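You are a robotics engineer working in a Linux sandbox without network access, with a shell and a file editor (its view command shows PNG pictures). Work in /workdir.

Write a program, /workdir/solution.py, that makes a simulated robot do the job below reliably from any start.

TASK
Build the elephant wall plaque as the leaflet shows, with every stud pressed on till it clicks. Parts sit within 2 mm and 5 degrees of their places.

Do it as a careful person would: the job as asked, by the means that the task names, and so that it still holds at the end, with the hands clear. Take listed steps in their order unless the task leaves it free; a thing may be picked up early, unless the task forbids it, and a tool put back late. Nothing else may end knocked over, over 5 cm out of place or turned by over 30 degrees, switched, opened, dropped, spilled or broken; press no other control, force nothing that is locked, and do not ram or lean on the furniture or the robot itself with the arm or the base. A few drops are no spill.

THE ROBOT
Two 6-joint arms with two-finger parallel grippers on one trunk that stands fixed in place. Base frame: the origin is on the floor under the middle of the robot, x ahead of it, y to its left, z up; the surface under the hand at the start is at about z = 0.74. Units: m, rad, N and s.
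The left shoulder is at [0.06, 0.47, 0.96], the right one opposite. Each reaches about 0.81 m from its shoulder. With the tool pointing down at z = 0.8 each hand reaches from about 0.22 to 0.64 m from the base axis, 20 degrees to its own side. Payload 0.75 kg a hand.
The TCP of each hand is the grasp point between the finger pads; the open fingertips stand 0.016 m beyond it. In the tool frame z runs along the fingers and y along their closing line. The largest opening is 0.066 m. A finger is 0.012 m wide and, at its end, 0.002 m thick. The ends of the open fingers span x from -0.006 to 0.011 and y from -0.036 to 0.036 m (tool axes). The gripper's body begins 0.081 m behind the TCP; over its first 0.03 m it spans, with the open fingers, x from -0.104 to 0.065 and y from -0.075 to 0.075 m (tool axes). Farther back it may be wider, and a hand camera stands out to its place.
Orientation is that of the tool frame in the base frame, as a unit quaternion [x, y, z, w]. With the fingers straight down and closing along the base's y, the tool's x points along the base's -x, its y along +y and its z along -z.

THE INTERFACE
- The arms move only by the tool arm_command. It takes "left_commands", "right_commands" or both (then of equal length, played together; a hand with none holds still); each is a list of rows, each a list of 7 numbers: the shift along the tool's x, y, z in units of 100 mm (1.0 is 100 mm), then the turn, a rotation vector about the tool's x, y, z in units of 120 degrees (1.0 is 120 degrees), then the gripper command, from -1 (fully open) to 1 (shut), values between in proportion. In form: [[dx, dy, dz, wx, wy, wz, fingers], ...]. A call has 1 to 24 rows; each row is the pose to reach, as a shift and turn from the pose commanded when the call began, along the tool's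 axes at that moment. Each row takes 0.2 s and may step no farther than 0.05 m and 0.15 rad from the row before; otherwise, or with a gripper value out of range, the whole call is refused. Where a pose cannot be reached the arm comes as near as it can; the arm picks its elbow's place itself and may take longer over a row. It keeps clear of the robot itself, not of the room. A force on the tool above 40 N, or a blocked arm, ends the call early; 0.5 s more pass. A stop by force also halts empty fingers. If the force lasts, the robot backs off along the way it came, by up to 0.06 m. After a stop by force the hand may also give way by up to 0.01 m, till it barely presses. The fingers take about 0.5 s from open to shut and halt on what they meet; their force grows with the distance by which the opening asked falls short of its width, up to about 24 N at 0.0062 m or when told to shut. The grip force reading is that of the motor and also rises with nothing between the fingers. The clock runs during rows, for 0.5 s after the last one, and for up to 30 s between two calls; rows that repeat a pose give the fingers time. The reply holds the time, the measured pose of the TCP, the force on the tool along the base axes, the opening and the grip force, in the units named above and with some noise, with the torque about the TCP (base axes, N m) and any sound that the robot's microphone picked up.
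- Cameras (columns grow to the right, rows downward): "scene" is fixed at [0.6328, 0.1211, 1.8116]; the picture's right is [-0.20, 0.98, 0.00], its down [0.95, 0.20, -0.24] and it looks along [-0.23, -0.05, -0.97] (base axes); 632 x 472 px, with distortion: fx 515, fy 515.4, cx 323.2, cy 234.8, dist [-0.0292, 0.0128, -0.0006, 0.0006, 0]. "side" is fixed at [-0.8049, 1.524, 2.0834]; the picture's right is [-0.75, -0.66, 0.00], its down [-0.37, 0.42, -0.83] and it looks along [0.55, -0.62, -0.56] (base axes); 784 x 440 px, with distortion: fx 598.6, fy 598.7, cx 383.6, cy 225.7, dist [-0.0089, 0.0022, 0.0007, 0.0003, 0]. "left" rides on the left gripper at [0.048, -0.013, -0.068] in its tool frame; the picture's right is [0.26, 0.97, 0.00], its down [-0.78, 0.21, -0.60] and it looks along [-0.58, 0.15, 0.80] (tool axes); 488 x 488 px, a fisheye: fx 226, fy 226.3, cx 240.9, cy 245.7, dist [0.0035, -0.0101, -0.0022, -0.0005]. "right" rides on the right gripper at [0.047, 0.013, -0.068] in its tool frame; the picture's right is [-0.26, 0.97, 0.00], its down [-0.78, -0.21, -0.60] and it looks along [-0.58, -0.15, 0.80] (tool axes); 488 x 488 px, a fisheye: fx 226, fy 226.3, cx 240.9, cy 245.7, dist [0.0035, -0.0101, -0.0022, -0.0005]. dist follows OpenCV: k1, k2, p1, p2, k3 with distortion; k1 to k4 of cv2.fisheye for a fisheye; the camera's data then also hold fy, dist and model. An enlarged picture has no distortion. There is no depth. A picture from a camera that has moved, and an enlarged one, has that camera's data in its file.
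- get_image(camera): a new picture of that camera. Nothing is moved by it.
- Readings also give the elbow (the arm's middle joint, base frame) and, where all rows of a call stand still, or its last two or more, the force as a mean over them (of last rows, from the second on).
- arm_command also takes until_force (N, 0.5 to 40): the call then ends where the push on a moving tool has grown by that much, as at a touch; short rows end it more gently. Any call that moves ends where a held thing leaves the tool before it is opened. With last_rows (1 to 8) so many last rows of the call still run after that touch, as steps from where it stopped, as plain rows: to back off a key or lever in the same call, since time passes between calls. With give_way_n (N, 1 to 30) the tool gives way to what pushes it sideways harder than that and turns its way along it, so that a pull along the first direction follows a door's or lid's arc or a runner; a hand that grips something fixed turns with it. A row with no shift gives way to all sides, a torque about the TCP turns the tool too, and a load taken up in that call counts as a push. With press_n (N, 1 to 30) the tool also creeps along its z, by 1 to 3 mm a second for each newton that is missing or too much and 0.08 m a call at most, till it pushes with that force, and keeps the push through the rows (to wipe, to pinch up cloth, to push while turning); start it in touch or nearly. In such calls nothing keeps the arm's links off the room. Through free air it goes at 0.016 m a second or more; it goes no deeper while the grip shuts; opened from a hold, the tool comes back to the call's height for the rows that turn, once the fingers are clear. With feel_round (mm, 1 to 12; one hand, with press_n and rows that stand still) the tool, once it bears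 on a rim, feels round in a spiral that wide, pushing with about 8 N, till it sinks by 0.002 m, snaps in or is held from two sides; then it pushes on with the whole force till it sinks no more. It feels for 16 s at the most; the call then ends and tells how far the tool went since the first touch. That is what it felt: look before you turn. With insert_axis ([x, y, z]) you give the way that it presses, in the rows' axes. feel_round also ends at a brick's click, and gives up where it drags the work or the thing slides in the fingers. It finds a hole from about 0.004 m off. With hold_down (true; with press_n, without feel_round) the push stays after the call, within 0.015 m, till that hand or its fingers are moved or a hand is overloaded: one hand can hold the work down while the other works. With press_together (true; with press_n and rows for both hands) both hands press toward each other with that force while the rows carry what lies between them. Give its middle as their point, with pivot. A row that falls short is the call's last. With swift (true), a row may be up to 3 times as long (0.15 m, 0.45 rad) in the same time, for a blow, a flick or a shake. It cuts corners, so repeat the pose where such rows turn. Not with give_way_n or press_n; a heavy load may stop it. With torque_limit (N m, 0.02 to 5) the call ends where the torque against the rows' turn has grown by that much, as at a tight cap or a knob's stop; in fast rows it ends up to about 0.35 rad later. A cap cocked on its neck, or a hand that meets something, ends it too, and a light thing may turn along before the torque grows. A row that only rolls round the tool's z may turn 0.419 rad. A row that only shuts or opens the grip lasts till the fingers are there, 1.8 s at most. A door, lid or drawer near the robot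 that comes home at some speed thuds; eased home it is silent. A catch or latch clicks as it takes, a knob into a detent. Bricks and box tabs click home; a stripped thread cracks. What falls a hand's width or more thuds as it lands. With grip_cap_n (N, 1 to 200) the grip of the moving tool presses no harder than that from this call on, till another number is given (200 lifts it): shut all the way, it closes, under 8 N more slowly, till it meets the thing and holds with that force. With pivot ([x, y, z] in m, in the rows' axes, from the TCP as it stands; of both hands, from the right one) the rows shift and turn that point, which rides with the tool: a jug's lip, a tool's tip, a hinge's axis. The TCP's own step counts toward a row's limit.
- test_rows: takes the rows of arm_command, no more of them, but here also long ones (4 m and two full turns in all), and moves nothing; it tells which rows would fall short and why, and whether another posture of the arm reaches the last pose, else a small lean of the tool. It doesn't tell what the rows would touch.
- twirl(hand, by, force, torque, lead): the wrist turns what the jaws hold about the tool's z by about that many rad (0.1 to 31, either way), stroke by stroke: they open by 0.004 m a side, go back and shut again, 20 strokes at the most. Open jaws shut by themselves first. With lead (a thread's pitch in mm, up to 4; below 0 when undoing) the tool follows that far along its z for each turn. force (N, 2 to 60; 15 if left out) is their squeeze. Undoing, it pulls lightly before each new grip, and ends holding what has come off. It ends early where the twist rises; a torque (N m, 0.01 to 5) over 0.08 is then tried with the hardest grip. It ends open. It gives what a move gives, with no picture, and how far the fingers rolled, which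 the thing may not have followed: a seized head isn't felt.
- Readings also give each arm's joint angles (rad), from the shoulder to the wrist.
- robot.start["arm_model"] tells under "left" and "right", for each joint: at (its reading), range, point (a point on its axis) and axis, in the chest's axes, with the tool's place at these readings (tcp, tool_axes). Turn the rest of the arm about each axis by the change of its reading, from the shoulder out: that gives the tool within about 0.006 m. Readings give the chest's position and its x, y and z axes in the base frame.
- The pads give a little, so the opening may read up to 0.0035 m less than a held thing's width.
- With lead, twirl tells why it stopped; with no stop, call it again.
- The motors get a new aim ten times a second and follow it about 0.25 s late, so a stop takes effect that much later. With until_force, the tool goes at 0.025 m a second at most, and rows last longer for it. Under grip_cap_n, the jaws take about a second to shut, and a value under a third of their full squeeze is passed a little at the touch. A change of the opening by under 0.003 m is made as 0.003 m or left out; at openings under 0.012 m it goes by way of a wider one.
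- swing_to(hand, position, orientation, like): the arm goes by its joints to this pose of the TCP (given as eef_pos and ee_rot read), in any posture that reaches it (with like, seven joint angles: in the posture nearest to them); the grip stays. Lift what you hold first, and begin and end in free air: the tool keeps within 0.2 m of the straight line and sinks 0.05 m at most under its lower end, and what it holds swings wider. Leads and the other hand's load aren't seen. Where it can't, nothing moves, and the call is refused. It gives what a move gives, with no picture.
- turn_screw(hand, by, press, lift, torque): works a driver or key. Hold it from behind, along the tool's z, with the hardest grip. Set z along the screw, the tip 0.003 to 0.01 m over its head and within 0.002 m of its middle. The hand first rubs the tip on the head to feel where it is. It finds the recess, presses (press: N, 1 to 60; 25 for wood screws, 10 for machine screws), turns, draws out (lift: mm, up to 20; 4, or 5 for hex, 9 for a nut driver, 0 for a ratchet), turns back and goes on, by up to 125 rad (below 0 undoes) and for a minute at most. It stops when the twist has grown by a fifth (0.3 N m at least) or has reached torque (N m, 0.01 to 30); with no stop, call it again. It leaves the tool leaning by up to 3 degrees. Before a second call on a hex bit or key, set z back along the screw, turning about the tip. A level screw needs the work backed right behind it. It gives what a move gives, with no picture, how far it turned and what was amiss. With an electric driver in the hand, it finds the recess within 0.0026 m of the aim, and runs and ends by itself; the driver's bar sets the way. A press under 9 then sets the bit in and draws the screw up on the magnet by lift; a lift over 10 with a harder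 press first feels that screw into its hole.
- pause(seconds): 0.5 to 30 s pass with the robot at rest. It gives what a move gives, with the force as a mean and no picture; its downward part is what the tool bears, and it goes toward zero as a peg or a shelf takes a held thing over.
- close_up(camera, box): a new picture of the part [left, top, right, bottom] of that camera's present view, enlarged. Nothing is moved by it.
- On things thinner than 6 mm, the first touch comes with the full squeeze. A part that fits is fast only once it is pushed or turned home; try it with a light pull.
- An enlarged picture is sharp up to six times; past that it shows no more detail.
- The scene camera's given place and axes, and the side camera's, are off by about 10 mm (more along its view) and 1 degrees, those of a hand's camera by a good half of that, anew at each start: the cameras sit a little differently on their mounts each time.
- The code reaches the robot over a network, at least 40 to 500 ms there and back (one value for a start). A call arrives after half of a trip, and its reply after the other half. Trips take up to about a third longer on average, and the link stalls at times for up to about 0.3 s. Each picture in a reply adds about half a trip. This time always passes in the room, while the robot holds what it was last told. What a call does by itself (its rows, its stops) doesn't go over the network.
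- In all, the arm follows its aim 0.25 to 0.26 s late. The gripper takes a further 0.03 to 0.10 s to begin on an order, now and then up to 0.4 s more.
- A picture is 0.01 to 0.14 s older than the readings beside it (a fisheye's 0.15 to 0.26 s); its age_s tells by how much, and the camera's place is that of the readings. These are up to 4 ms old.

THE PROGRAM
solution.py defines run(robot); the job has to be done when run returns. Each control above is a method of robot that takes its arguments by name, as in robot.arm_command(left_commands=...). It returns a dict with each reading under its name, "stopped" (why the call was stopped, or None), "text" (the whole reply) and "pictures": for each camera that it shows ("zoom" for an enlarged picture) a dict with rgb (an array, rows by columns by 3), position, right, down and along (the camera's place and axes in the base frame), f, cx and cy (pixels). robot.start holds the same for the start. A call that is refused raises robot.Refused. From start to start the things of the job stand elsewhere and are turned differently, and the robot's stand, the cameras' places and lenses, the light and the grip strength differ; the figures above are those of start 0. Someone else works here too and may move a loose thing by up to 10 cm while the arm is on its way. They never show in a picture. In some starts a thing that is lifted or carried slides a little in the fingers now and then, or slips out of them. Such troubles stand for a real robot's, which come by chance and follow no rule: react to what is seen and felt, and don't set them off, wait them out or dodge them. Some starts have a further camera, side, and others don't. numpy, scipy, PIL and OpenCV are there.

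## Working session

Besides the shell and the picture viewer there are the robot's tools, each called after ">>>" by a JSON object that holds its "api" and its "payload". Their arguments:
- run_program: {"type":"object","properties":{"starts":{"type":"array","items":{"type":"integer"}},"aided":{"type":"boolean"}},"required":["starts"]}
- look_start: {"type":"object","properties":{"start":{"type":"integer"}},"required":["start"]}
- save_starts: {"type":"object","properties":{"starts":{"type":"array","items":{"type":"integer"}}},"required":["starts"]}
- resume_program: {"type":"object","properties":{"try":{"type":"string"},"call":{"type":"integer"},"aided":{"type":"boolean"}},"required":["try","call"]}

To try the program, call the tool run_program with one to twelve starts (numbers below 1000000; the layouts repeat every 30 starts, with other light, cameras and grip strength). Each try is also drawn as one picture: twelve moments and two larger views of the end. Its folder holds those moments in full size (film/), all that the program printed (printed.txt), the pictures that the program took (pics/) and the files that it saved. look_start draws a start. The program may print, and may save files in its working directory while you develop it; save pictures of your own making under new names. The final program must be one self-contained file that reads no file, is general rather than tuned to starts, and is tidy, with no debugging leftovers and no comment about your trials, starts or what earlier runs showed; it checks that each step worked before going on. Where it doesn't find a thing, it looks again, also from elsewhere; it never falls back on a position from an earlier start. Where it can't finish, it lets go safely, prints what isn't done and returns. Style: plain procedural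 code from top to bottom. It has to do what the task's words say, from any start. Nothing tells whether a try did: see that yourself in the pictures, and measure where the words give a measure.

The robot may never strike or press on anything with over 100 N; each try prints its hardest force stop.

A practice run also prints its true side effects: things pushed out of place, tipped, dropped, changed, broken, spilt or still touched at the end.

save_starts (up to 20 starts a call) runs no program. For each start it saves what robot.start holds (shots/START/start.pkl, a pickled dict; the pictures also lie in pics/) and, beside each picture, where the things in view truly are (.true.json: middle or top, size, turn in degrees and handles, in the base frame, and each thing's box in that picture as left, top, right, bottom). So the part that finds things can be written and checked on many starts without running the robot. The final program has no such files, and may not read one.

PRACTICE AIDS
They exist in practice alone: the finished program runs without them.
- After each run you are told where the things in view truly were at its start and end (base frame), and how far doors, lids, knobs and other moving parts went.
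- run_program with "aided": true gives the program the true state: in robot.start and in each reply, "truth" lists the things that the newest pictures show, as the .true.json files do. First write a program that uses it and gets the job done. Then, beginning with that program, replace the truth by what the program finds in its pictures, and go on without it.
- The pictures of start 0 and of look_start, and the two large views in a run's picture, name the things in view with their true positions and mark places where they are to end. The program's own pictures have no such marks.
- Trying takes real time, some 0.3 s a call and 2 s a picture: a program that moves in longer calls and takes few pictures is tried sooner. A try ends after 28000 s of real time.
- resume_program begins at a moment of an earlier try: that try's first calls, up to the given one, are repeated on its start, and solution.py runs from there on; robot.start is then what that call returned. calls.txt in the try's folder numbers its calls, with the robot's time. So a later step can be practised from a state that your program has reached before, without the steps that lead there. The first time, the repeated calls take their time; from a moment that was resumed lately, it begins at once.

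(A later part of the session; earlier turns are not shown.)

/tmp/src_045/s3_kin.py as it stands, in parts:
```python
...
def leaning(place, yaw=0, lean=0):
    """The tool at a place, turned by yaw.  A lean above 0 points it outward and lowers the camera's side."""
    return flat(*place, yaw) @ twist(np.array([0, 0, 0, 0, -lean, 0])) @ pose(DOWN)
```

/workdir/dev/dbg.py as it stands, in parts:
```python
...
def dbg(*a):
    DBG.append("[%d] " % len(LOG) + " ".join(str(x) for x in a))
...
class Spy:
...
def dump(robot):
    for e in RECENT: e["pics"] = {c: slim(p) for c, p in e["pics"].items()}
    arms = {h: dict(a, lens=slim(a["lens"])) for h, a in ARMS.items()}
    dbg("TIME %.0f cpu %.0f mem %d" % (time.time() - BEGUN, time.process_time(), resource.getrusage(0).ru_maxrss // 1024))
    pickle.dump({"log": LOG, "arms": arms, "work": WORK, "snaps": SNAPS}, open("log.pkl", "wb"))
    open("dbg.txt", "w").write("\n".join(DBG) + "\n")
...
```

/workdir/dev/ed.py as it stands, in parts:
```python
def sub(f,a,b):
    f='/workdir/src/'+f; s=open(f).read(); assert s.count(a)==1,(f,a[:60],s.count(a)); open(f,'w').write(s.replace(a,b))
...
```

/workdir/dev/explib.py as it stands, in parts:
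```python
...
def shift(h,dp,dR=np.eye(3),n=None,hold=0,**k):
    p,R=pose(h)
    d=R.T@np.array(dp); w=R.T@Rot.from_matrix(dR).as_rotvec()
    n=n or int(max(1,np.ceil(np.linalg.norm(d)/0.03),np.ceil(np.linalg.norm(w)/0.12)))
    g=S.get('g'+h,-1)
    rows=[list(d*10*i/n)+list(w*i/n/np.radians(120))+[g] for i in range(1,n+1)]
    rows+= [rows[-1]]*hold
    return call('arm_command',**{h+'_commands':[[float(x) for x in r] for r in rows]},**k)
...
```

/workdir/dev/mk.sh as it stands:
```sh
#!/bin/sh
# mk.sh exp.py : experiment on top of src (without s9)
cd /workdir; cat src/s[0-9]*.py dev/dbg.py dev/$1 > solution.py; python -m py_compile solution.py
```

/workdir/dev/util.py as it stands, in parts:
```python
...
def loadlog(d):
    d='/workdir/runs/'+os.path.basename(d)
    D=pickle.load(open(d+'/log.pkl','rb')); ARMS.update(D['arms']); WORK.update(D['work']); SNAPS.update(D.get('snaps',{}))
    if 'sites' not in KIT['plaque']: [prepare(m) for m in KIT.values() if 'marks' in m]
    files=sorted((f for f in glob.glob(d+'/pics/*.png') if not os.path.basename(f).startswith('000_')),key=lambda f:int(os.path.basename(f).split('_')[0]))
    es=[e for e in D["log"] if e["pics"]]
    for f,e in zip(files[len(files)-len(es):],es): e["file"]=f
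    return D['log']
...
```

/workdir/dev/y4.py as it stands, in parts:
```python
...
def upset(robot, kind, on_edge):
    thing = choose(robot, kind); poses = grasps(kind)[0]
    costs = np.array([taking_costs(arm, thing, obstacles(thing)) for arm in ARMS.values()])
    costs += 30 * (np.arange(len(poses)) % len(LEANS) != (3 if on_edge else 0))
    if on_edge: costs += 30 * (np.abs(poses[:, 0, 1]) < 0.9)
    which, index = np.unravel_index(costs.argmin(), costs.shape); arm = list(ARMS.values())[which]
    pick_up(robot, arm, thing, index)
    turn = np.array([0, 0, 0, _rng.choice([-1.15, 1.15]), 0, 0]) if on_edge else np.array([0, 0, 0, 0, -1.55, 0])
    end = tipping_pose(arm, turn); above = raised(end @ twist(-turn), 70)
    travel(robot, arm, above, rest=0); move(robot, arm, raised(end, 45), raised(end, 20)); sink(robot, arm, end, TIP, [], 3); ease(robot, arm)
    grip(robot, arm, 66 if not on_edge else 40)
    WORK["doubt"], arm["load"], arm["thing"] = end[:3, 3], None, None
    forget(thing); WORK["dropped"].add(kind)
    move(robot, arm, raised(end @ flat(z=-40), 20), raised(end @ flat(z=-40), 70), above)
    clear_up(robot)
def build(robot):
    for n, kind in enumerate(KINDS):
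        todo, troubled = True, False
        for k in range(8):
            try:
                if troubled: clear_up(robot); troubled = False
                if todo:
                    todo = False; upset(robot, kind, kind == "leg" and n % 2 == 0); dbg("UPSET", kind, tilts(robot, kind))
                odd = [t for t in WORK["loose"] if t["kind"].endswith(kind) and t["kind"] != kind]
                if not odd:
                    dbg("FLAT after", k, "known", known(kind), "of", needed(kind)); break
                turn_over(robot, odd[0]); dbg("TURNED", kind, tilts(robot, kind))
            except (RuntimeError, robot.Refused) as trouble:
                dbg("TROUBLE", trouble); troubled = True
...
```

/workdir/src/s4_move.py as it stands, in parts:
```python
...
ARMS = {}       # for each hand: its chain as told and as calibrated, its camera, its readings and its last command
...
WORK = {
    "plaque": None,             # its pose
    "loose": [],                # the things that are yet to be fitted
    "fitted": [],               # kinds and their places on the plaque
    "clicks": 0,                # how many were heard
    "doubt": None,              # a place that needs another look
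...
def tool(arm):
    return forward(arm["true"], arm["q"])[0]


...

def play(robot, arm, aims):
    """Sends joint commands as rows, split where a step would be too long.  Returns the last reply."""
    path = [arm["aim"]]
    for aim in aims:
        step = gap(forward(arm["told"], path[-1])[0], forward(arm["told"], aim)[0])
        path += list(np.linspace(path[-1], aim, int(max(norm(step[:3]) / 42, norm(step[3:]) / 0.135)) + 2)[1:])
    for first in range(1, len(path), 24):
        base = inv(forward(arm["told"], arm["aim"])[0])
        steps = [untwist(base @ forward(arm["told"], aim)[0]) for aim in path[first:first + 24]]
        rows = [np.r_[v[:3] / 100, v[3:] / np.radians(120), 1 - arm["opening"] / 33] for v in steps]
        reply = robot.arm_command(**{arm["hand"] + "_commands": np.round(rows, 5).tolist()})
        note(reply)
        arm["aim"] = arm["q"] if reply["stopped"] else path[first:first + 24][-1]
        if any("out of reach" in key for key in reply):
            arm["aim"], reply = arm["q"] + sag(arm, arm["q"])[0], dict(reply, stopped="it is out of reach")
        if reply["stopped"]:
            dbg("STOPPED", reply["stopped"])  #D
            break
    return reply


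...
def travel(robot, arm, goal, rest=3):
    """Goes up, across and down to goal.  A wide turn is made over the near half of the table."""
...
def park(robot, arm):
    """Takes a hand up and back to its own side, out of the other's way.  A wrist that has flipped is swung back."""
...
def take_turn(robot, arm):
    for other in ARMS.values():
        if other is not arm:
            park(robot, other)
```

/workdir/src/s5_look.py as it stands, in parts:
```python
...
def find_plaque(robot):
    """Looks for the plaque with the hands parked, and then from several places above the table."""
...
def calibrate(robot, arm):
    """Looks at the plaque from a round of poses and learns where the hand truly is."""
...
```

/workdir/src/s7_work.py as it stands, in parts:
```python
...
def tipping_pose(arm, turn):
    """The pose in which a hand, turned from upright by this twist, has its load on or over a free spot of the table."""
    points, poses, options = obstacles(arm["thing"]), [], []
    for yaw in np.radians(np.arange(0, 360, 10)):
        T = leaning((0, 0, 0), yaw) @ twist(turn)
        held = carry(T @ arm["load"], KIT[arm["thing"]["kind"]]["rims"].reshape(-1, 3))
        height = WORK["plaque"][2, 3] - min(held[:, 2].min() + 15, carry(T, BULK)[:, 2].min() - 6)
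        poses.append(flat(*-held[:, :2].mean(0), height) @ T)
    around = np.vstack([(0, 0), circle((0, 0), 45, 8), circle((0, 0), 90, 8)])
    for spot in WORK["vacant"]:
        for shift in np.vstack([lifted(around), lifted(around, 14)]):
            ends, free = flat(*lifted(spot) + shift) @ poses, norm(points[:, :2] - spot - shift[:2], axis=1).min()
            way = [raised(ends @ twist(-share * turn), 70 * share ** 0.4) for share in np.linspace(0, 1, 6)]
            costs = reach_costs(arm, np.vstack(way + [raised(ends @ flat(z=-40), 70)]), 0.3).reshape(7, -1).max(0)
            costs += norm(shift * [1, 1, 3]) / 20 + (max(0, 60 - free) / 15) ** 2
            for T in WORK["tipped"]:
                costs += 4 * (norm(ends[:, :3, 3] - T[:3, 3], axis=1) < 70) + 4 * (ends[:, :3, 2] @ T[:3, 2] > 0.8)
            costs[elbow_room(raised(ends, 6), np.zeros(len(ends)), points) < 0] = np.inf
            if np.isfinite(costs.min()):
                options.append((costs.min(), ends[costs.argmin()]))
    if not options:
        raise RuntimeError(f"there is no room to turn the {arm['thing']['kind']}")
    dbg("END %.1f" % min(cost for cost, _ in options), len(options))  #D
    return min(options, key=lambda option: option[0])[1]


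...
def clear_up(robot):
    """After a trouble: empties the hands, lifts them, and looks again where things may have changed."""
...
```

```bash
cd /workdir; grep -A14 '^\[159\]\|^\[16[0-9]\]' runs/052_start3/dbg.txt | grep -v TIME | cut -c1-220 | head -20; echo; awk -F'[][]' '$2>=196 && $2<=257' runs/052_start12/dbg.txt | cut -c1-200
```

```text
[161] measure overturned leg outline 57 0.61 [ 0.7 -0.6 -0.9  0.6 -3.1  1.9] lines 95 0.81 [ 0.8 -0.5 -0.6  1.2 -0.9  2. ]
[161] END 1.6 55
[161] END [ 433.01 -502.51  811.07] [-0.17  0.97 -0.17] [-0.58  0.86  1.82  0.91  1.71 -2.88]
[168] sink s415 19.1/1.1/4 13.2/1.2/4 7.9/0.9/4 2.8/1.6/5 -0.5/1.3/5
[171] STOPPED stopped in row 4 (right hand): the arm was blocked; the commanded pose is now the measured one
[171] TROUBLE the right arm didn't get to its goal (stopped in row 4 (right hand): the arm was blocked; the commanded pose is now the measured one)
[179] look round [ 433.01 -502.51  754.79] bod1.11 tru0.90 how0.88 ear0.87 clo0.86 hea0.83 leg0.80 leg0.79 leg0.79 leg0.73 yel0.84 yel0.83 yel0.83 yel0.76 mir0.62 mir0.61 mir0.59 mir0.57 mir0.53 bla0.49
[179] FLAT after 1 known 4 of 4
[183] measure leg outline 86 0.93 [ 0.8  1.5  1.5 -0.1  0.1 -0.2] lines 221 0.98 [ 0.4  0.4  2.   0.3 -0.  -0.1]
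[186] measure leg outline 78 0.85 [ 0.5  1.6 -0.8 -0.1 -0.  -0.1] lines 221 0.98 [-0.1  0.2  0.1  0.  -0.1 -0. ]
[190] sink s372 16.3/1.8/3 12.2/1.4/3 6.7/0.6/3 0.8/1.0/3 -0.4/1.3/4
[191] picked leg left -0.4 width 20.5/21.0
[194] measure leg outline 68 0.74 [ 1.2 -0.2  1.  -0.4  0.5  0.7] lines 207 0.92 [1.3 0.1 0.2 0.3 0.2 0.8]
[194] END 2.3 71
[199] sink s310 18.6/4.1/4 14.8/4.8/3 10.0/3.6/4 9.4/3.4/17
[207] look round [ 342.74 -325.55  754.79] bod1.11 tru0.90 how0.88 ear0.87 clo0.86 leg0.83 hea0.83 leg0.79 leg0.78 leg0.73 yel0.84 yel0.83 yel0.83 yel0.76 mir0.62 mir0.61 mir0.59 mir0.57 mir0.53 bla0.49
[208] UPSET leg []

[197] sink s342 17.2/3.5/3 15.2/6.2/4 12.1/4.0/3 11.2/1.8/2 11.1/1.7/3 10.4/0.8/2 7.3/0.1/3 1.7/0.7/4 -0.6/2.3/2
[198] picked overturned leg left -0.6 width 22.4/23.1
[200] TIME 238 cpu 79 mem 323
[201] measure overturned leg outline 72 0.77 [ 2.1 -1.   0.7  3.  -3.6 -1.1] lines 107 0.83 [ 2.  -0.8  0.3  2.3 -4.  -1.1]
[201] END 3.6 79
[201] END [ 345.11 -252.65  833.97] [-0.85  0.49 -0.17] [ 0.28  0.88  1.66  0.91  1.79 -2.63]
[207] sink s449 17.2/0.2/5 11.8/0.4/5 5.3/1.0/4 0.0/1.5/4
[217] DROPPED? leg score 0.41 share 0.67 count 152 painted 0.90 [ 326.8 -296.9  765.8    0.4    0.4  -89.1]
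[218] DROPPED? overturned leg score 0.33 share 0.53 count 88 painted 0.90 [ 254.1 -345.2  764.   -13.3    6.4   11.4]
[219] DROPPED? overturned leg score 0.33 share 0.36 count 54 painted 0.93 [ 407.9 -428.8  768.2   37.8   -8.  -156.5]
[220] DROPPED? overturned leg score 0.31 share 0.37 count 62 painted 0.94 [ 232.4 -189.   766.4  -10.    -7.6 -174. ]
[226] DROPPED? leg score 0.44 share 0.66 count 149 painted 0.79 [ 326.  -297.6  765.6    0.9    0.7  -89.1]
[227] DROPPED? overturned leg score 0.38 share 0.29 count 44 painted 0.84 [ 290.9 -110.1  763.4    6.     1.2   16.9]
[228] DROPPED? overturned leg score 0.35 share 0.23 count 39 painted 0.94 [ 227.9 -181.   770.     0.1    2.6    3.4]
[229] DROPPED? overturned leg score 0.33 share 0.41 count 54 painted 0.91 [ 234.7 -242.4  763.4   22.    -8.5 -170.8]
[229] look round [ 345.11 -252.65  763.68] bod0.98 tru0.87 ear0.85 how0.83 hea0.81 leg0.78 leg0.75 clo0.67 leg0.60 yel0.84 yel0.82 yel0.74 yel0.65 mir0.65 mir0.64 mir0.49 mir0.48 bla0.46 mir0.42
[230] TURNED leg []
[230] FLAT after 2 known 3 of 4
[234] measure leg outline 47 0.51 [-0.5  1.   3.2  0.1  0.  -0.6] lines 209 0.92 [-0.4 -0.9  3.4 15.5 -6.1 -1.4]
[237] measure leg outline 69 0.75 [-0.3 -0.3  1.1 -0.4  0.1  0. ] lines 215 0.95 [-0.2 -0.1  0.1 -0.2 -0.1  0.1]
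[239] STOPPED it is out of reach
[239] TROUBLE the right arm was stopped on its way down
[246] DROPPED? leg score 0.42 share 0.65 count 148 painted 0.84 [ 326.8 -296.9  765.4    0.5   -0.7  -89.1]
[247] DROPPED? overturned leg score 0.37 share 0.30 count 45 painted 0.92 [ 308.2 -440.2  767.2   37.5    2.3 -158. ]
[248] DROPPED? overturned leg score 0.35 share 0.32 count 54 painted 0.89 [ 252.4 -353.   766.9    5.3    0.8 -175.5]
[249] DROPPED? overturned leg score 0.33 share 0.29 count 41 painted 0.94 [ 315.9 -452.3  763.2    0.4   -0.5 -162.6]
[250] TIME 358 cpu 148 mem 335
[254] DROPPED? overturned leg score 0.41 share 0.28 count 45 painted 0.87 [ 248.5 -110.8  767.8   15.7    3.2   17. ]
[255] DROPPED? leg score 0.40 share 0.67 count 151 painted 0.73 [ 326.  -297.5  765.2    2.2    0.2  -89.1]
[256] DROPPED? overturned leg score 0.37 share 0.21 count 34 painted 0.90 [ 231.8 -244.1  772.7   -6.1   -1.1    7. ]
[257] DROPPED? upright leg score 0.36 share 0.51 count 42 painted 0.78 [ 320.1 -197.7  778.2   -0.     4.9   93.9]
[257] look round [ 254.12 -293.81  763.68] bod0.98 tru0.87 ear0.85 how0.83 hea0.81 leg0.75 leg0.74 clo0.67 leg0.60 yel0.84 yel0.82 yel0.74 yel0.65 mir0.65 mir0.64 mir0.49 mir0.48 bla0.46 mir0.42
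[257] FLAT after 1 known 3 of 4
```

```bash
cd /workdir/dev && cat > t_.py <<'E'
from util import *
L=loadlog('052_start3')
for i in range(161,174):
    e=L[i-1]; r=e['reply']
    if 'right_joint angles' in r: print(i,e['name'],len(e['args'].get('right_commands',[])),np.array(r['right_joint angles']),np.array(r['right_eef_pos'])*1000,np.array(r['right_ft_force']),r['right_gripper_width'],r.get('heard'),[k for k in r if 'reach' in k or 'joint ' in k and 'angles' not in k])
print(ARMS['right']['told']['range'])
E
python t_.py; ls ../runs/052_start3/film | head -20; sed -n 170,173p ../runs/052_start3/calls.txt | cut -c1-200
```

```text
162 arm_command 24 [-0.01  0.09  0.    2.2  -0.07  1.1  -0.56] [ 322.3 -485.2  862.2] [ 6.4  0.6 -1.9] 0.0228 None []
163 arm_command 15 [-0.06  0.07  0.    2.12  0.01  0.99 -1.81] [ 375.6 -488.5  881.5] [-7.3  0.7 -0.2] 0.0228 None []
164 arm_command 17 [-0.58  0.8   0.    1.84  0.92  1.73 -2.86] [ 380.1 -491.3  834.3] [-4.7  3.   4.4] 0.0228 None []
165 arm_command 2 [-0.58  0.81  0.    1.84  0.92  1.72 -2.87] [ 380.5 -490.8  828.5] [-2.5  1.2  3.8] 0.0228 None []
166 arm_command 2 [-0.58  0.83  0.    1.84  0.92  1.71 -2.88] [ 380.1 -490.3  823.1] [-5.5  1.6  4.4] 0.0228 None []
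167 arm_command 2 [-0.58  0.84  0.    1.83  0.92  1.71 -2.88] [ 380.9 -491.   818. ] [-4.2  3.   5.3] 0.0228 None []
168 arm_command 2 [-0.58  0.85  0.    1.82  0.92  1.71 -2.88] [ 380.5 -490.9  814.8] [-4.8  3.6  5. ] 0.0228 None []
169 arm_command 2 [-0.58  0.85  0.    1.82  0.92  1.71 -2.89] [ 380.6 -491.   814.5] [ 0.2  0.5 -0.1] 0.0228 None []
170 arm_command 3 [-0.58  0.85  0.    1.82  0.92  1.71 -2.88] [ 380.7 -491.   814.7] [-3.3  1.9  2.1] 0.0657 None []
171 arm_command 20 [-0.59  0.83  0.    1.78  0.87  1.82 -2.8 ] [ 375.9 -503.3  838.2] [0.3 0.  2.3] 0.0657 None []
172 arm_command 0 [-0.59  0.84  0.    1.78  0.88  1.82 -2.8 ] [ 375.8 -503.   837.4] [ 1.5 -1.7  0.4] 0.0657 None []
173 arm_command 2 [-0.59  0.84  0.    1.78  0.88  1.82 -2.8 ] [ 376.2 -502.9  837.5] [-2.8  2.8  2. ] 0.0657 None []
[[-3.05  3.05]
 [-1.82  1.22]
 [ 0.03  3.11]
 [-3.05  3.05]
 [-1.83  2.2 ]
 [-3.05  3.05]]
00_0s.png
01_38s.png
02_66s.png
03_99s.png
04_155s.png
05_198s.png
06_267s.png
07_325s.png
08_447s.png
09_579s.png
10_644s.png
11_695s.png
170 353.7 s arm_command
171 355.4 s arm_command
172 356.7 s arm_command
173 358.0 s arm_command
```

```bash
cd /workdir && sed -i 's/_rng.choice(\[-1.15, 1.15\])/_rng.choice([-1.45, 1.45])/; s/^KINDS = .*/KINDS = ["leg"] * 6/; s/kind == "leg" and n % 2 == 0/True/' dev/y4.py && sh dev/mk.sh y4.py
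```

```text
(no output)
```

>>> {"api": "run_program", "payload": {"starts": [3,7], "aided": true}}

```text
start 3: the program ran to its end; ended at 465 s after 224 calls; force stops 0; side effects: none; picture: runs/053_start3/film.png
truly, at the start (base frame, m): elephant plaque middle [0.397, 0.086, 0.765], turned -95.0 degrees; elephant body middle [0.292, 0.418, 0.75], turned -89.0 degrees; elephant trunk middle [0.391, 0.481, 0.75], turned -89.0 degrees; red howdah middle [0.493, -0.192, 0.75], turned -88.0 degrees; elephant head middle [0.393, 0.357, 0.75], turned -89.0 degrees; saddle cloth middle [0.502, 0.376, 0.75], turned -64.0 degrees; elephant ear middle [0.657, 0.392, 0.745], turned -152.0 degrees; elephant leg middle [0.298, -0.181, 0.75], turned -88.0 degrees; elephant leg middle [0.299, -0.237, 0.75], turned -88.0 degrees; elephant leg middle [0.301, -0.293, 0.75], turned -88.0 degrees; elephant leg middle [0.303, -0.349, 0.75], turned -88.0 degrees; mirror stud middle [0.421, -0.178, 0.75], turned -88.0 degrees; mirror stud middle [0.434, -0.224, 0.75], turned -61.0 degrees; mirror stud middle [0.466, -0.267, 0.75], turned -26.0 degrees; mirror stud middle [0.425, -0.31, 0.75], turned -88.0 degrees; mirror stud middle [0.427, -0.352, 0.75], turned -88.0 degrees
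truly, at the end (base frame, m): elephant plaque middle [0.339, 0.047, 0.765], turned -97.0 degrees; elephant body middle [0.292, 0.418, 0.75], turned -89.0 degrees; elephant trunk middle [0.391, 0.481, 0.75], turned -89.0 degrees; red howdah middle [0.493, -0.192, 0.75], turned -88.0 degrees; elephant head middle [0.393, 0.357, 0.75], turned -89.0 degrees; saddle cloth middle [0.502, 0.376, 0.75], turned -64.0 degrees; elephant ear middle [0.657, 0.392, 0.745], turned -152.0 degrees; elephant leg middle [0.298, -0.181, 0.75], turned -88.0 degrees; elephant leg middle [0.208, -0.364, 0.745], turned -22.0 degrees; elephant leg middle [0.301, -0.293, 0.75], turned -88.0 degrees; elephant leg middle [0.321, -0.354, 0.754], turned -174.0 degrees; mirror stud middle [0.421, -0.178, 0.75], turned -88.0 degrees; mirror stud middle [0.434, -0.224, 0.75], turned -61.0 degrees; mirror stud middle [0.466, -0.267, 0.75], turned -26.0 degrees; mirror stud middle [0.425, -0.31, 0.75], turned -88.0 degrees; mirror stud middle [0.427, -0.352, 0.75], turned -88.0 degrees
The hands aren't drawn back yet: the left arm didn't get to its goal (it is out of reach).
The hands aren't drawn back yet: the left arm didn't get to its goal (it is out of reach).
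The hands aren't drawn back yet: the left arm didn't get to its goal (it is out of reach).
The hands aren't drawn back yet: the left arm didn't get to its goal (it is out of reach).
The hands aren't drawn back yet: the left arm didn't get to its goal (it is out of reach).
Not fitted: body, leg, leg, leg, leg, howdah, trunk, cloth, head, ear, yellow stud, yellow stud, yellow stud, yellow stud, mirror stud, mirror stud, mirror stud, mirror stud, mirror stud, black stud.

start 7: the program ran to its end; ended at 964 s after 416 calls; force stops 0; side effects: ep hind2 on the floor; picture: runs/053_start7/film.png
truly, at the start (base frame, m): elephant plaque middle [0.476, 0.11, 0.765], turned 175.0 degrees; elephant body middle [0.393, 0.387, 0.75], turned -90.0 degrees; elephant trunk middle [0.493, 0.449, 0.75], turned -90.0 degrees; red howdah middle [0.591, -0.192, 0.75], turned -84.0 degrees; elephant head middle [0.493, 0.325, 0.75], turned -90.0 degrees; saddle cloth middle [0.709, 0.352, 0.745], turned -96.0 degrees; elephant ear middle [0.611, 0.434, 0.75], turned 130.0 degrees; elephant leg middle [0.395, -0.194, 0.75], turned -84.0 degrees; elephant leg middle [0.401, -0.249, 0.75], turned -84.0 degrees; elephant leg middle [0.406, -0.305, 0.75], turned -84.0 degrees; elephant leg middle [0.412, -0.361, 0.75], turned -84.0 degrees; mirror stud middle [0.505, -0.19, 0.75], turned 23.0 degrees; mirror stud middle [0.523, -0.227, 0.75], turned -84.0 degrees; mirror stud middle [0.527, -0.271, 0.75], turned -84.0 degrees; mirror stud middle [0.531, -0.314, 0.75], turned -84.0 degrees; mirror stud middle [0.535, -0.356, 0.75], turned -84.0 degrees
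truly, at the end (base frame, m): elephant plaque middle [0.476, 0.11, 0.765], turned 175.0 degrees; elephant body middle [0.393, 0.387, 0.75], turned -90.0 degrees; elephant trunk middle [0.493, 0.449, 0.75], turned -90.0 degrees; red howdah middle [0.592, -0.192, 0.75], turned -84.0 degrees; elephant head middle [0.493, 0.325, 0.75], turned -90.0 degrees; saddle cloth middle [0.709, 0.352, 0.745], turned -96.0 degrees; elephant ear middle [0.611, 0.434, 0.75], turned 130.0 degrees; elephant leg middle [0.291, -0.429, 0.745], turned 28.0 degrees; elephant leg middle [0.297, -0.259, 0.745], turned -13.0 degrees; elephant leg middle [0.423, -0.388, 0.756], turned -173.0 degrees; elephant leg middle [0.341, -0.404, 0.005], turned 163.0 degrees; mirror stud middle [0.505, -0.19, 0.75], turned 23.0 degrees; mirror stud middle [0.523, -0.227, 0.75], turned -84.0 degrees; mirror stud middle [0.527, -0.27, 0.75], turned -84.0 degrees; mirror stud middle [0.531, -0.314, 0.75], turned -84.0 degrees; mirror stud middle [0.535, -0.356, 0.75], turned -84.0 degrees
Not fitted: body, leg, leg, leg, leg, howdah, trunk, cloth, head, ear, yellow stud, yellow stud, yellow stud, yellow stud, mirror stud, mirror stud, mirror stud, mirror stud, mirror stud, black stud.
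```

```bash
cd /workdir; for s in 3 7; do echo == $s; grep 'UPSET\|FLAT\|TURN\|TROUBLE\|FACE\|STOP\|HEARD\|END \[' runs/053_start$s/dbg.txt | sed 's/np.float64//g' | cut -c1-150; done
```

```text
== 3
[134] UPSET leg [([0.278, -0.416, 0.752], 169)]
[134] TURN overturned leg right 6.8 [ 329.4 -438.7  764.1   -0.5   18.9 -173.9] ((49.55178252166726), (68.10794647841625), (50.286893874330396))
[148] END [ 373.46 -382.28  828.05] [ 0.17 -0.97 -0.17] [ 0.86  0.81  1.84 -0.78  1.77  2.69]
[165] TURNED leg []
[165] FLAT after 1 known 4 of 4
[194] UPSET leg []
[194] FLAT after 0 known 4 of 4
[198] STOPPED it is out of reach
[198] TROUBLE the left arm didn't get to its goal (it is out of reach)
[200] FLAT after 1 known 4 of 4
[201] STOPPED it is out of reach
[201] TROUBLE the left arm didn't get to its goal (it is out of reach)
[203] FLAT after 1 known 4 of 4
[204] STOPPED it is out of reach
[204] TROUBLE the left arm didn't get to its goal (it is out of reach)
[206] FLAT after 1 known 4 of 4
[207] STOPPED it is out of reach
[207] TROUBLE the left arm didn't get to its goal (it is out of reach)
[209] FLAT after 1 known 4 of 4
[212] STOPPED it is out of reach
[215] STOPPED it is out of reach
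[218] STOPPED it is out of reach
[221] STOPPED it is out of reach
[224] STOPPED it is out of reach
== 7
[122] UPSET leg [([0.317, -0.318, 0.777], 90)]
[122] FLAT after 0 known 3 of 4
[159] UPSET leg [([0.317, -0.318, 0.777], 90), ([0.346, -0.29, 0.764], 89)]
[159] TURN upright leg right 0.0 [ 328.6 -276.9  759.4   -4.2    6.4  105.7] 
[174] FACE 0.86
[174] END [ 382.05 -239.38  751.95] [-0.13  0.74 -0.66] [ 0.18  0.7   1.93  1.16  1.01 -0.97]
[189] TURNED leg [([0.317, -0.318, 0.777], 90)]
[189] TURN overturned leg right 29.2 [ 243.6 -110.2  746.1   -2.2    3.1 -131.8] ((13.99839006513822), (68.10794647841625), (50.286893874330396))
[193] TROUBLE the overturned leg isn't where it was
[211] TURN overturned leg right 26.1 [ 254.7 -244.4  749.3    6.    17.   178. ] ((13.99839006513822), (68.10794647841625), (50.286893874330396))
[215] TROUBLE the overturned leg isn't where it was
[233] FLAT after 3 known 3 of 4
[268] UPSET leg [([0.317, -0.318, 0.777], 90), ([0.413, -0.365, 0.75], 180)]
[268] TURN overturned leg right 5.0 [ 390.5 -350.3  749.7    5.6    6.8  -92.2] ((60.832741303045665), (68.10794647841625), (50.286893874330396))
[286] END [ 399.2  -376.02  802.24] [-0.34  0.93 -0.17] [-0.23  0.94  1.58  0.98  1.8  -2.67]
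[301] TURNED leg [([0.317, -0.318, 0.777], 90)]
[301] FLAT after 1 known 4 of 4
[333] UPSET leg [([0.339, -0.378, 0.755], 164), ([0.317, -0.318, 0.777], 90)]
[333] TURN overturned leg right 6.1 [ 316.  -361.4  756.2   11.1  -11.9  -79.7] ((48.41529729605535), (68.10794647841625), (50.286893874330396))
[346] END [ 362.86 -164.45  802.24] [ 0.63 -0.75 -0.17] [ 1.14  1.01  1.41 -1.12  1.75  2.45]
[361] TURNED leg []
[361] FLAT after 1 known 5 of 4
[385] UPSET leg []
[385] FLAT after 0 known 4 of 4
[407] HEARD thud
[413] UPSET leg [([0.341, -0.404, 0.005], 180)]
[413] FLAT after 0 known 4 of 4
```

View /workdir/runs/053_start7/film.png

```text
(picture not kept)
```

```bash
cd /workdir/dev && cat > t_.py <<'E'
from util import *
L=loadlog('053_start3')
for i in list(range(184,213)):
    e=L[i-1]; r=e['reply']
    if 'right_joint angles' in r: print(i,e['name'],list(e['args'])[:1],len(list(e['args'].values())[0]),np.array(r['left_joint angles']),np.array(r['left_eef_pos'])*1000,np.array(r['right_eef_pos'])*1000,[(k,r[k]) for k in r if 'reach' in k])
E
python t_.py | cut -c1-420
```

```text
184 arm_command ['right_commands'] 2 [ 0.06 -0.2   0.    2.19  0.05  1.14  0.05] [333.8 443.8 944.6] [ 299.  -435.7  809.4] []
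185 arm_command ['right_commands'] 2 [ 0.06 -0.2   0.    2.19  0.05  1.14  0.05] [333.8 443.8 944.6] [ 298.9 -435.7  809.5] []
186 arm_command ['right_commands'] 3 [ 0.06 -0.2   0.    2.19  0.05  1.14  0.05] [333.7 443.8 944.6] [ 298.9 -435.7  809.6] []
187 arm_command ['right_commands'] 21 [ 0.06 -0.2   0.    2.19  0.05  1.14  0.05] [333.7 443.8 944.6] [ 288.2 -433.   867.2] []
188 arm_command ['left_commands'] 2 [ 0.06 -0.2   0.    2.19  0.05  1.14  0.05] [333.6 443.8 944.6] [ 288.5 -433.   867.4] []
189 arm_command ['right_commands'] 2 [ 0.06 -0.2   0.    2.19  0.05  1.14  0.05] [333.7 443.8 944.7] [ 288.6 -432.9  867.4] []
190 arm_command ['right_commands'] 24 [ 0.06 -0.2   0.    2.19  0.05  1.14  0.05] [333.9 443.7 944.9] [ 250.4 -449.   891.8] []
191 arm_command ['right_commands'] 4 [ 0.06 -0.2   0.    2.19  0.05  1.14  0.05] [334.  443.6 944.9] [ 250.2 -449.1  891.6] []
192 arm_command ['right_commands'] 3 [ 0.06 -0.2   0.    2.19  0.05  1.14  0.05] [334.  443.6 945. ] [ 249.7 -447.7  891.6] []
195 arm_command ['right_commands'] 24 [ 0.06 -0.2   0.    2.19  0.05  1.14  0.05] [334.2 443.5 945.1] [ 252.2 -399.   946.5] []
196 arm_command ['right_commands'] 1 [ 0.06 -0.2   0.    2.19  0.05  1.14  0.05] [334.2 443.5 945.1] [ 252.5 -398.9  946.8] []
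197 arm_command ['left_commands'] 24 [ 1.25  1.1   0.    0.48 -0.01  1.87 -0.11] [231.5 -36.2 852.9] [ 253.3 -398.6  947.6] []
198 arm_command ['left_commands'] 24 [ 1.33  1.12  0.    0.48 -0.08  1.88 -0.29] [203.2 -39.3 841. ] [ 253.4 -398.5  947.8] [('left hand out of reach, approached as far as the arm can', "row 5 (row 5: the arm would meet the robot's body; short by 0.003 m and 0.035 rad)")]
199 arm_command ['left_commands'] 2 [ 1.33  1.12  0.    0.48 -0.08  1.89 -0.29] [202.8 -39.4 840.1] [ 253.5 -398.4  947.9] []
200 arm_command ['right_commands'] 2 [ 1.33  1.12  0.    0.47 -0.08  1.89 -0.29] [202.8 -39.5 840.1] [ 252.8 -398.8  947.7] []
201 arm_command ['left_commands'] 24 [ 1.33  1.12  0.    0.47 -0.08  1.89 -0.29] [202.7 -39.6 840.1] [ 252.9 -398.8  947.8] [('left hand out of reach, approached as far as the arm can', "row 1 (row 1: the arm would meet the robot's body; short by 0.008 m and 0.035 rad)")]
202 arm_command ['left_commands'] 2 [ 1.33  1.12  0.    0.47 -0.08  1.89 -0.29] [202.6 -39.7 840.1] [ 253.1 -398.8  947.9] []
203 arm_command ['right_commands'] 2 [ 1.33  1.12  0.    0.47 -0.08  1.89 -0.29] [202.5 -39.8 840.1] [ 253.1 -398.9  948. ] []
204 arm_command ['left_commands'] 24 [ 1.33  1.12  0.    0.5  -0.09  1.87 -0.3 ] [200.1 -37.9 832.2] [ 253.2 -398.9  948.1] [('left hand out of reach, approached as far as the arm can', "row 2 (row 2: the arm would meet the robot's body; short by 0.011 m and 0.035 rad)")]
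205 arm_command ['left_commands'] 2 [ 1.33  1.12  0.    0.51 -0.09  1.87 -0.3 ] [200.  -37.9 832.4] [ 253.2 -398.9  948.1] []
206 arm_command ['right_commands'] 2 [ 1.33  1.12  0.    0.51 -0.09  1.87 -0.3 ] [199.9 -37.8 832.5] [ 253.5 -399.   948.1] []
207 arm_command ['left_commands'] 24 [ 1.34  1.11  0.    0.53 -0.1   1.85 -0.32] [198.6 -37.4 833.2] [ 253.6 -399.   948.1] [('left hand out of reach, approached as far as the arm can', "row 2 (row 2: the arm would meet the robot's body; short by 0.005 m and 0.017 rad)")]
208 arm_command ['left_commands'] 2 [ 1.34  1.11  0.    0.53 -0.1   1.86 -0.32] [198.5 -37.3 833.4] [ 253.6 -399.   948.2] []
209 arm_command ['right_commands'] 2 [ 1.34  1.11  0.    0.53 -0.1   1.86 -0.32] [198.4 -37.2 833.6] [ 253.7 -399.   948.2] []
210 arm_command ['left_commands'] 2 [ 1.34  1.11  0.    0.53 -0.1   1.86 -0.32] [198.2 -37.1 833.9] [ 253.7 -399.1  948.3] []
211 arm_command ['right_commands'] 2 [ 1.34  1.11  0.    0.53 -0.1   1.85 -0.32] [198.  -37.1 833.8] [ 253.7 -399.1  948.3] []
212 arm_command ['left_commands'] 24 [ 1.34  1.11  0.    0.53 -0.1   1.85 -0.32] [198.  -37.1 833.9] [ 253.8 -399.1  948.3] [('left hand out of reach, approached as far as the arm can', "row 1 (row 1: the arm would meet the robot's body; short by 0.025 m and 0.0 rad)")]
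```

View /workdir/runs/053_start3/film/11_465s.png

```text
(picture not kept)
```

```bash
cd /workdir/dev && cat > e_.py <<'E'
from ed import *
sub('s4_move.py','''def play(robot, arm, aims):
    """Sends joint commands as rows, split where a step would be too long.  Returns the last reply."""
''','''def play(robot, arm, aims, retrace=True):
    """Sends joint commands as rows, split where a step would be too long.  Returns the last reply.

    Where a row is out of reach the arm goes a little way back, for it can't start anew from the very limit."""
''')
sub('s4_move.py','''dict(reply, stopped="it is out of reach")
''','''dict(reply, stopped="it is out of reach")
            if retrace:
                got_to = norm(path[:first + 24] - arm["aim"], axis=1).argmin()
                play(robot, arm, [path[max(got_to - 2, 0)]] * 2, False)
''')
sub('s7_work.py','''            costs += norm(shift * [1, 1, 3]) / 20 + (max(0, 60 - free) / 15) ** 2
''','''            brink = max(0, WORK["vacant"][0][0] - spot[0] - shift[0])      # toward the table's near edge
            costs += norm(shift * [1, 1, 3]) / 20 + (max(0, 60 - free) / 15) ** 2 + (brink / 10) ** 2
''')
E
python e_.py; cat > y5.py <<'E'
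job = run
def build(robot):
    for hand, y in (("left", -40), ("right", 60), ("left", 300), ("right", -330)):
      for z, lean, yaw in ((830, 0, -1.2), (800, 0.3, 0.5), (850, -0.3, 2.0)):
        arm = ARMS[hand]
        try:
            take_turn(robot, arm); travel(robot, arm, leaning((150, y, z), yaw * np.sign(y - 100 * (hand == "right") + 100 * (hand == "left")), lean))
            dbg("GOT THERE", hand, tool(arm)[:3, 3])
        except (RuntimeError, robot.Refused) as trouble:
            dbg("TROUBLE", trouble, tool(arm)[:3, 3])
        for k in range(3):
            try:
                clear_up(robot); park(robot, arm); dbg("PARKED", k); break
            except (RuntimeError, robot.Refused) as trouble:
                dbg("TROUBLE park", trouble, tool(arm)[:3, 3])
def get_ready(robot):
    WORK["plaque"] = find_plaque(robot)
    for arm in ARMS.values(): calibrate(robot, arm)
def run(robot):
    robot = Spy(robot)
    try:
        job(robot)
    except BaseException as e:
        import traceback; print(traceback.format_exc()[-600:])
    finally:
        dump(robot)
E
cd ..; sh dev/mk.sh y5.py
```

```text
(no output)
```

>>> {"api": "run_program", "payload": {"starts": [7], "aided": true}}

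```text
start 7: the program ran to its end; ended at 278 s after 150 calls; force stops 0; side effects: none; picture: runs/054_start7/film.png
truly, at the start (base frame, m): elephant plaque middle [0.476, 0.11, 0.765], turned 175.0 degrees; elephant body middle [0.393, 0.387, 0.75], turned -90.0 degrees; elephant trunk middle [0.493, 0.449, 0.75], turned -90.0 degrees; red howdah middle [0.591, -0.192, 0.75], turned -84.0 degrees; elephant head middle [0.493, 0.325, 0.75], turned -90.0 degrees; saddle cloth middle [0.709, 0.352, 0.745], turned -96.0 degrees; elephant ear middle [0.611, 0.434, 0.75], turned 130.0 degrees; elephant leg middle [0.395, -0.194, 0.75], turned -84.0 degrees; elephant leg middle [0.401, -0.249, 0.75], turned -84.0 degrees; elephant leg middle [0.406, -0.305, 0.75], turned -84.0 degrees; elephant leg middle [0.412, -0.361, 0.75], turned -84.0 degrees; mirror stud middle [0.505, -0.19, 0.75], turned 23.0 degrees; mirror stud middle [0.523, -0.227, 0.75], turned -84.0 degrees; mirror stud middle [0.527, -0.271, 0.75], turned -84.0 degrees; mirror stud middle [0.531, -0.314, 0.75], turned -84.0 degrees; mirror stud middle [0.535, -0.356, 0.75], turned -84.0 degrees
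truly, at the end (base frame, m): elephant plaque middle [0.476, 0.11, 0.765], turned 175.0 degrees; elephant body middle [0.393, 0.387, 0.75], turned -90.0 degrees; elephant trunk middle [0.493, 0.449, 0.75], turned -90.0 degrees; red howdah middle [0.591, -0.192, 0.75], turned -84.0 degrees; elephant head middle [0.493, 0.325, 0.75], turned -90.0 degrees; saddle cloth middle [0.709, 0.352, 0.745], turned -96.0 degrees; elephant ear middle [0.611, 0.434, 0.75], turned 130.0 degrees; elephant leg middle [0.395, -0.194, 0.75], turned -84.0 degrees; elephant leg middle [0.401, -0.249, 0.75], turned -84.0 degrees; elephant leg middle [0.406, -0.305, 0.75], turned -84.0 degrees; elephant leg middle [0.412, -0.361, 0.75], turned -84.0 degrees; mirror stud middle [0.505, -0.19, 0.75], turned 23.0 degrees; mirror stud middle [0.523, -0.227, 0.75], turned -84.0 degrees; mirror stud middle [0.527, -0.271, 0.75], turned -84.0 degrees; mirror stud middle [0.531, -0.314, 0.75], turned -84.0 degrees; mirror stud middle [0.535, -0.356, 0.75], turned -84.0 degrees
Not fitted: body, leg, leg, leg, leg, howdah, trunk, cloth, head, ear, yellow stud, yellow stud, yellow stud, yellow stud, mirror stud, mirror stud, mirror stud, mirror stud, mirror stud, black stud.
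```

```bash
cd /workdir; grep 'GOT\|PARK\|TROUBLE\|STOP' runs/054_start7/dbg.txt | cut -c1-150; cd dev; python - <<'E'
from util import *
L=loadlog('054_start7')
for i,e in enumerate(L):
    r=e['reply']
    for k in r:
        if 'reach' in k: print(i+1,r[k][:110])
E
```

```text
[43] GOT THERE left [193.04 -34.41 831.02]
[47] STOPPED it is out of reach
[47] TROUBLE park the left arm didn't get to its goal (it is out of reach) [192.87 -34.1  832.52]
[51] STOPPED it is out of reach
[51] TROUBLE park the left arm didn't get to its goal (it is out of reach) [192.87 -34.51 833.43]
[55] STOPPED it is out of reach
[55] TROUBLE park the left arm didn't get to its goal (it is out of reach) [192.42 -34.78 834.62]
[57] STOPPED it is out of reach
[57] TROUBLE the left arm didn't get to its goal (it is out of reach) [192.42 -34.94 834.65]
[61] STOPPED it is out of reach
[61] TROUBLE park the left arm didn't get to its goal (it is out of reach) [192.19 -35.85 834.27]
[65] STOPPED it is out of reach
[65] TROUBLE park the left arm didn't get to its goal (it is out of reach) [192.47 -35.96 834.35]
[69] STOPPED it is out of reach
[69] TROUBLE park the left arm didn't get to its goal (it is out of reach) [192.66 -35.97 834.43]
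[71] STOPPED it is out of reach
[71] TROUBLE the left arm didn't get to its goal (it is out of reach) [192.66 -36.04 834.43]
[75] STOPPED it is out of reach
[75] TROUBLE park the left arm didn't get to its goal (it is out of reach) [192.84 -36.12 834.48]
[79] STOPPED it is out of reach
[79] TROUBLE park the left arm didn't get to its goal (it is out of reach) [193.02 -36.22 834.49]
[83] STOPPED it is out of reach
[83] TROUBLE park the left arm didn't get to its goal (it is out of reach) [192.91 -36.3  834.49]
[85] STOPPED it is out of reach
[85] TROUBLE the left arm didn't get to its goal (it is out of reach) [ 293.57 -423.59  947.71]
[87] PARKED 0
[89] STOPPED it is out of reach
[89] TROUBLE the left arm didn't get to its goal (it is out of reach) [ 293.49 -423.51  947.63]
[91] PARKED 0
[93] STOPPED it is out of reach
[93] TROUBLE the left arm didn't get to its goal (it is out of reach) [ 293.35 -423.51  947.7 ]
[95] PARKED 0
[97] STOPPED it is out of reach
[97] STOPPED it is out of reach
[97] TROUBLE the left arm didn't get to its goal (it is out of reach) [191.79  15.35 838.34]
[101] STOPPED it is out of reach
[101] TROUBLE park the left arm didn't get to its goal (it is out of reach) [191.78  15.74 838.29]
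[105] STOPPED it is out of reach
[105] TROUBLE park the left arm didn't get to its goal (it is out of reach) [191.82  16.01 838.62]
[109] STOPPED it is out of reach
[109] TROUBLE park the left arm didn't get to its goal (it is out of reach) [191.83  16.2  838.65]
[111] STOPPED it is out of reach
[111] TROUBLE the left arm didn't get to its goal (it is out of reach) [191.89  16.23 838.65]
[115] STOPPED it is out of reach
[115] TROUBLE park the left arm didn't get to its goal (it is out of reach) [192.04  16.62 838.68]
[119] STOPPED it is out of reach
[119] TROUBLE park the left arm didn't get to its goal (it is out of reach) [192.07  16.81 838.68]
[123] STOPPED it is out of reach
[123] TROUBLE park the left arm didn't get to its goal (it is out of reach) [192.04  17.08 838.93]
[125] STOPPED it is out of reach
[125] TROUBLE the left arm didn't get to its goal (it is out of reach) [192.16  17.17 839.02]
[129] STOPPED it is out of reach
[129] TROUBLE park the left arm didn't get to its goal (it is out of reach) [192.29  17.55 838.99]
[132] PARKED 1
[134] STOPPED it is out of reach
[134] TROUBLE the right arm didn't get to its goal (it is out of reach) [ 231.76 -329.89  829.87]
[137] PARKED 0
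[139] STOPPED it is out of reach
[139] TROUBLE the right arm didn't get to its goal (it is out of reach) [ 230.43 -333.73  823.  ]
[142] PARKED 0
[145] STOPPED it is out of reach
[145] TROUBLE the right arm didn't get to its goal (it is out of reach) [ 207.62 -332.97  842.77]
[148] PARKED 0
46 row 1 (row 1: the arm would meet the robot's body; short by 0.025 m and 0.0 rad)
50 row 1 (row 1: the arm would meet the robot's body; short by 0.018 m and 0.0 rad)
54 row 1 (row 1: the arm would meet the robot's body; short by 0.023 m and 0.017 rad)
56 row 1 (row 1: the arm would meet the robot's body; short by 0.025 m and 0.017 rad)
60 row 1 (row 1: the arm would meet the robot's body; short by 0.021 m and 0.017 rad)
64 row 1 (row 1: the arm would meet the robot's body; short by 0.027 m and 0.0 rad)
68 row 1 (row 1: the arm would meet the robot's body; short by 0.024 m and 0.0 rad)
70 row 1 (row 1: the arm would meet the robot's body; short by 0.026 m and 0.0 rad)
74 row 1 (row 1: the arm would meet the robot's body; short by 0.024 m and 0.0 rad)
78 row 1 (row 1: the arm would meet the robot's body; short by 0.026 m and 0.0 rad)
82 row 1 (row 1: the arm would meet the robot's body; short by 0.026 m and 0.0 rad)
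84 row 1 (row 1: the arm would meet the robot's body; short by 0.024 m and 0.0 rad)
88 row 1 (row 1: the arm would meet the robot's body; short by 0.021 m and 0.0 rad)
92 row 1 (row 1: the arm would meet the robot's body; short by 0.024 m and 0.017 rad)
96 row 3 (row 3: the arm would meet the robot's body; short by 0.01 m and 0.0 rad)
97 row 1 (row 1: the arm would meet the robot's body; short by 0.029 m and 0.035 rad)
100 row 1 (row 1: the arm would meet the robot's body; short by 0.027 m and 0.0 rad)
104 row 1 (row 1: the arm would meet the robot's body; short by 0.026 m and 0.0 rad)
108 row 1 (row 1: the arm would meet the robot's body; short by 0.025 m and 0.0 rad)
110 row 1 (row 1: the arm would meet the robot's body; short by 0.026 m and 0.0 rad)
114 row 1 (row 1: the arm would meet the robot's body; short by 0.025 m and 0.0 rad)
118 row 1 (row 1: the arm would meet the robot's body; short by 0.025 m and 0.0 rad)
122 row 1 (row 1: the arm would meet the robot's body; short by 0.023 m and 0.0 rad)
124 row 1 (row 1: the arm would meet the robot's body; short by 0.025 m and 0.0 rad)
128 row 1 (row 1: the arm would meet the robot's body; short by 0.023 m and 0.0 rad)
133 row 16 (row 16: the arm would meet the robot's body; short by 0.024 m and 0.0 rad)
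138 row 12 (row 12: the arm would meet the robot's body; short by 0.016 m and 0.0 rad)
144 row 1 (row 1: the arm would meet the robot's body; short by 0.022 m and 0.0 rad)
```

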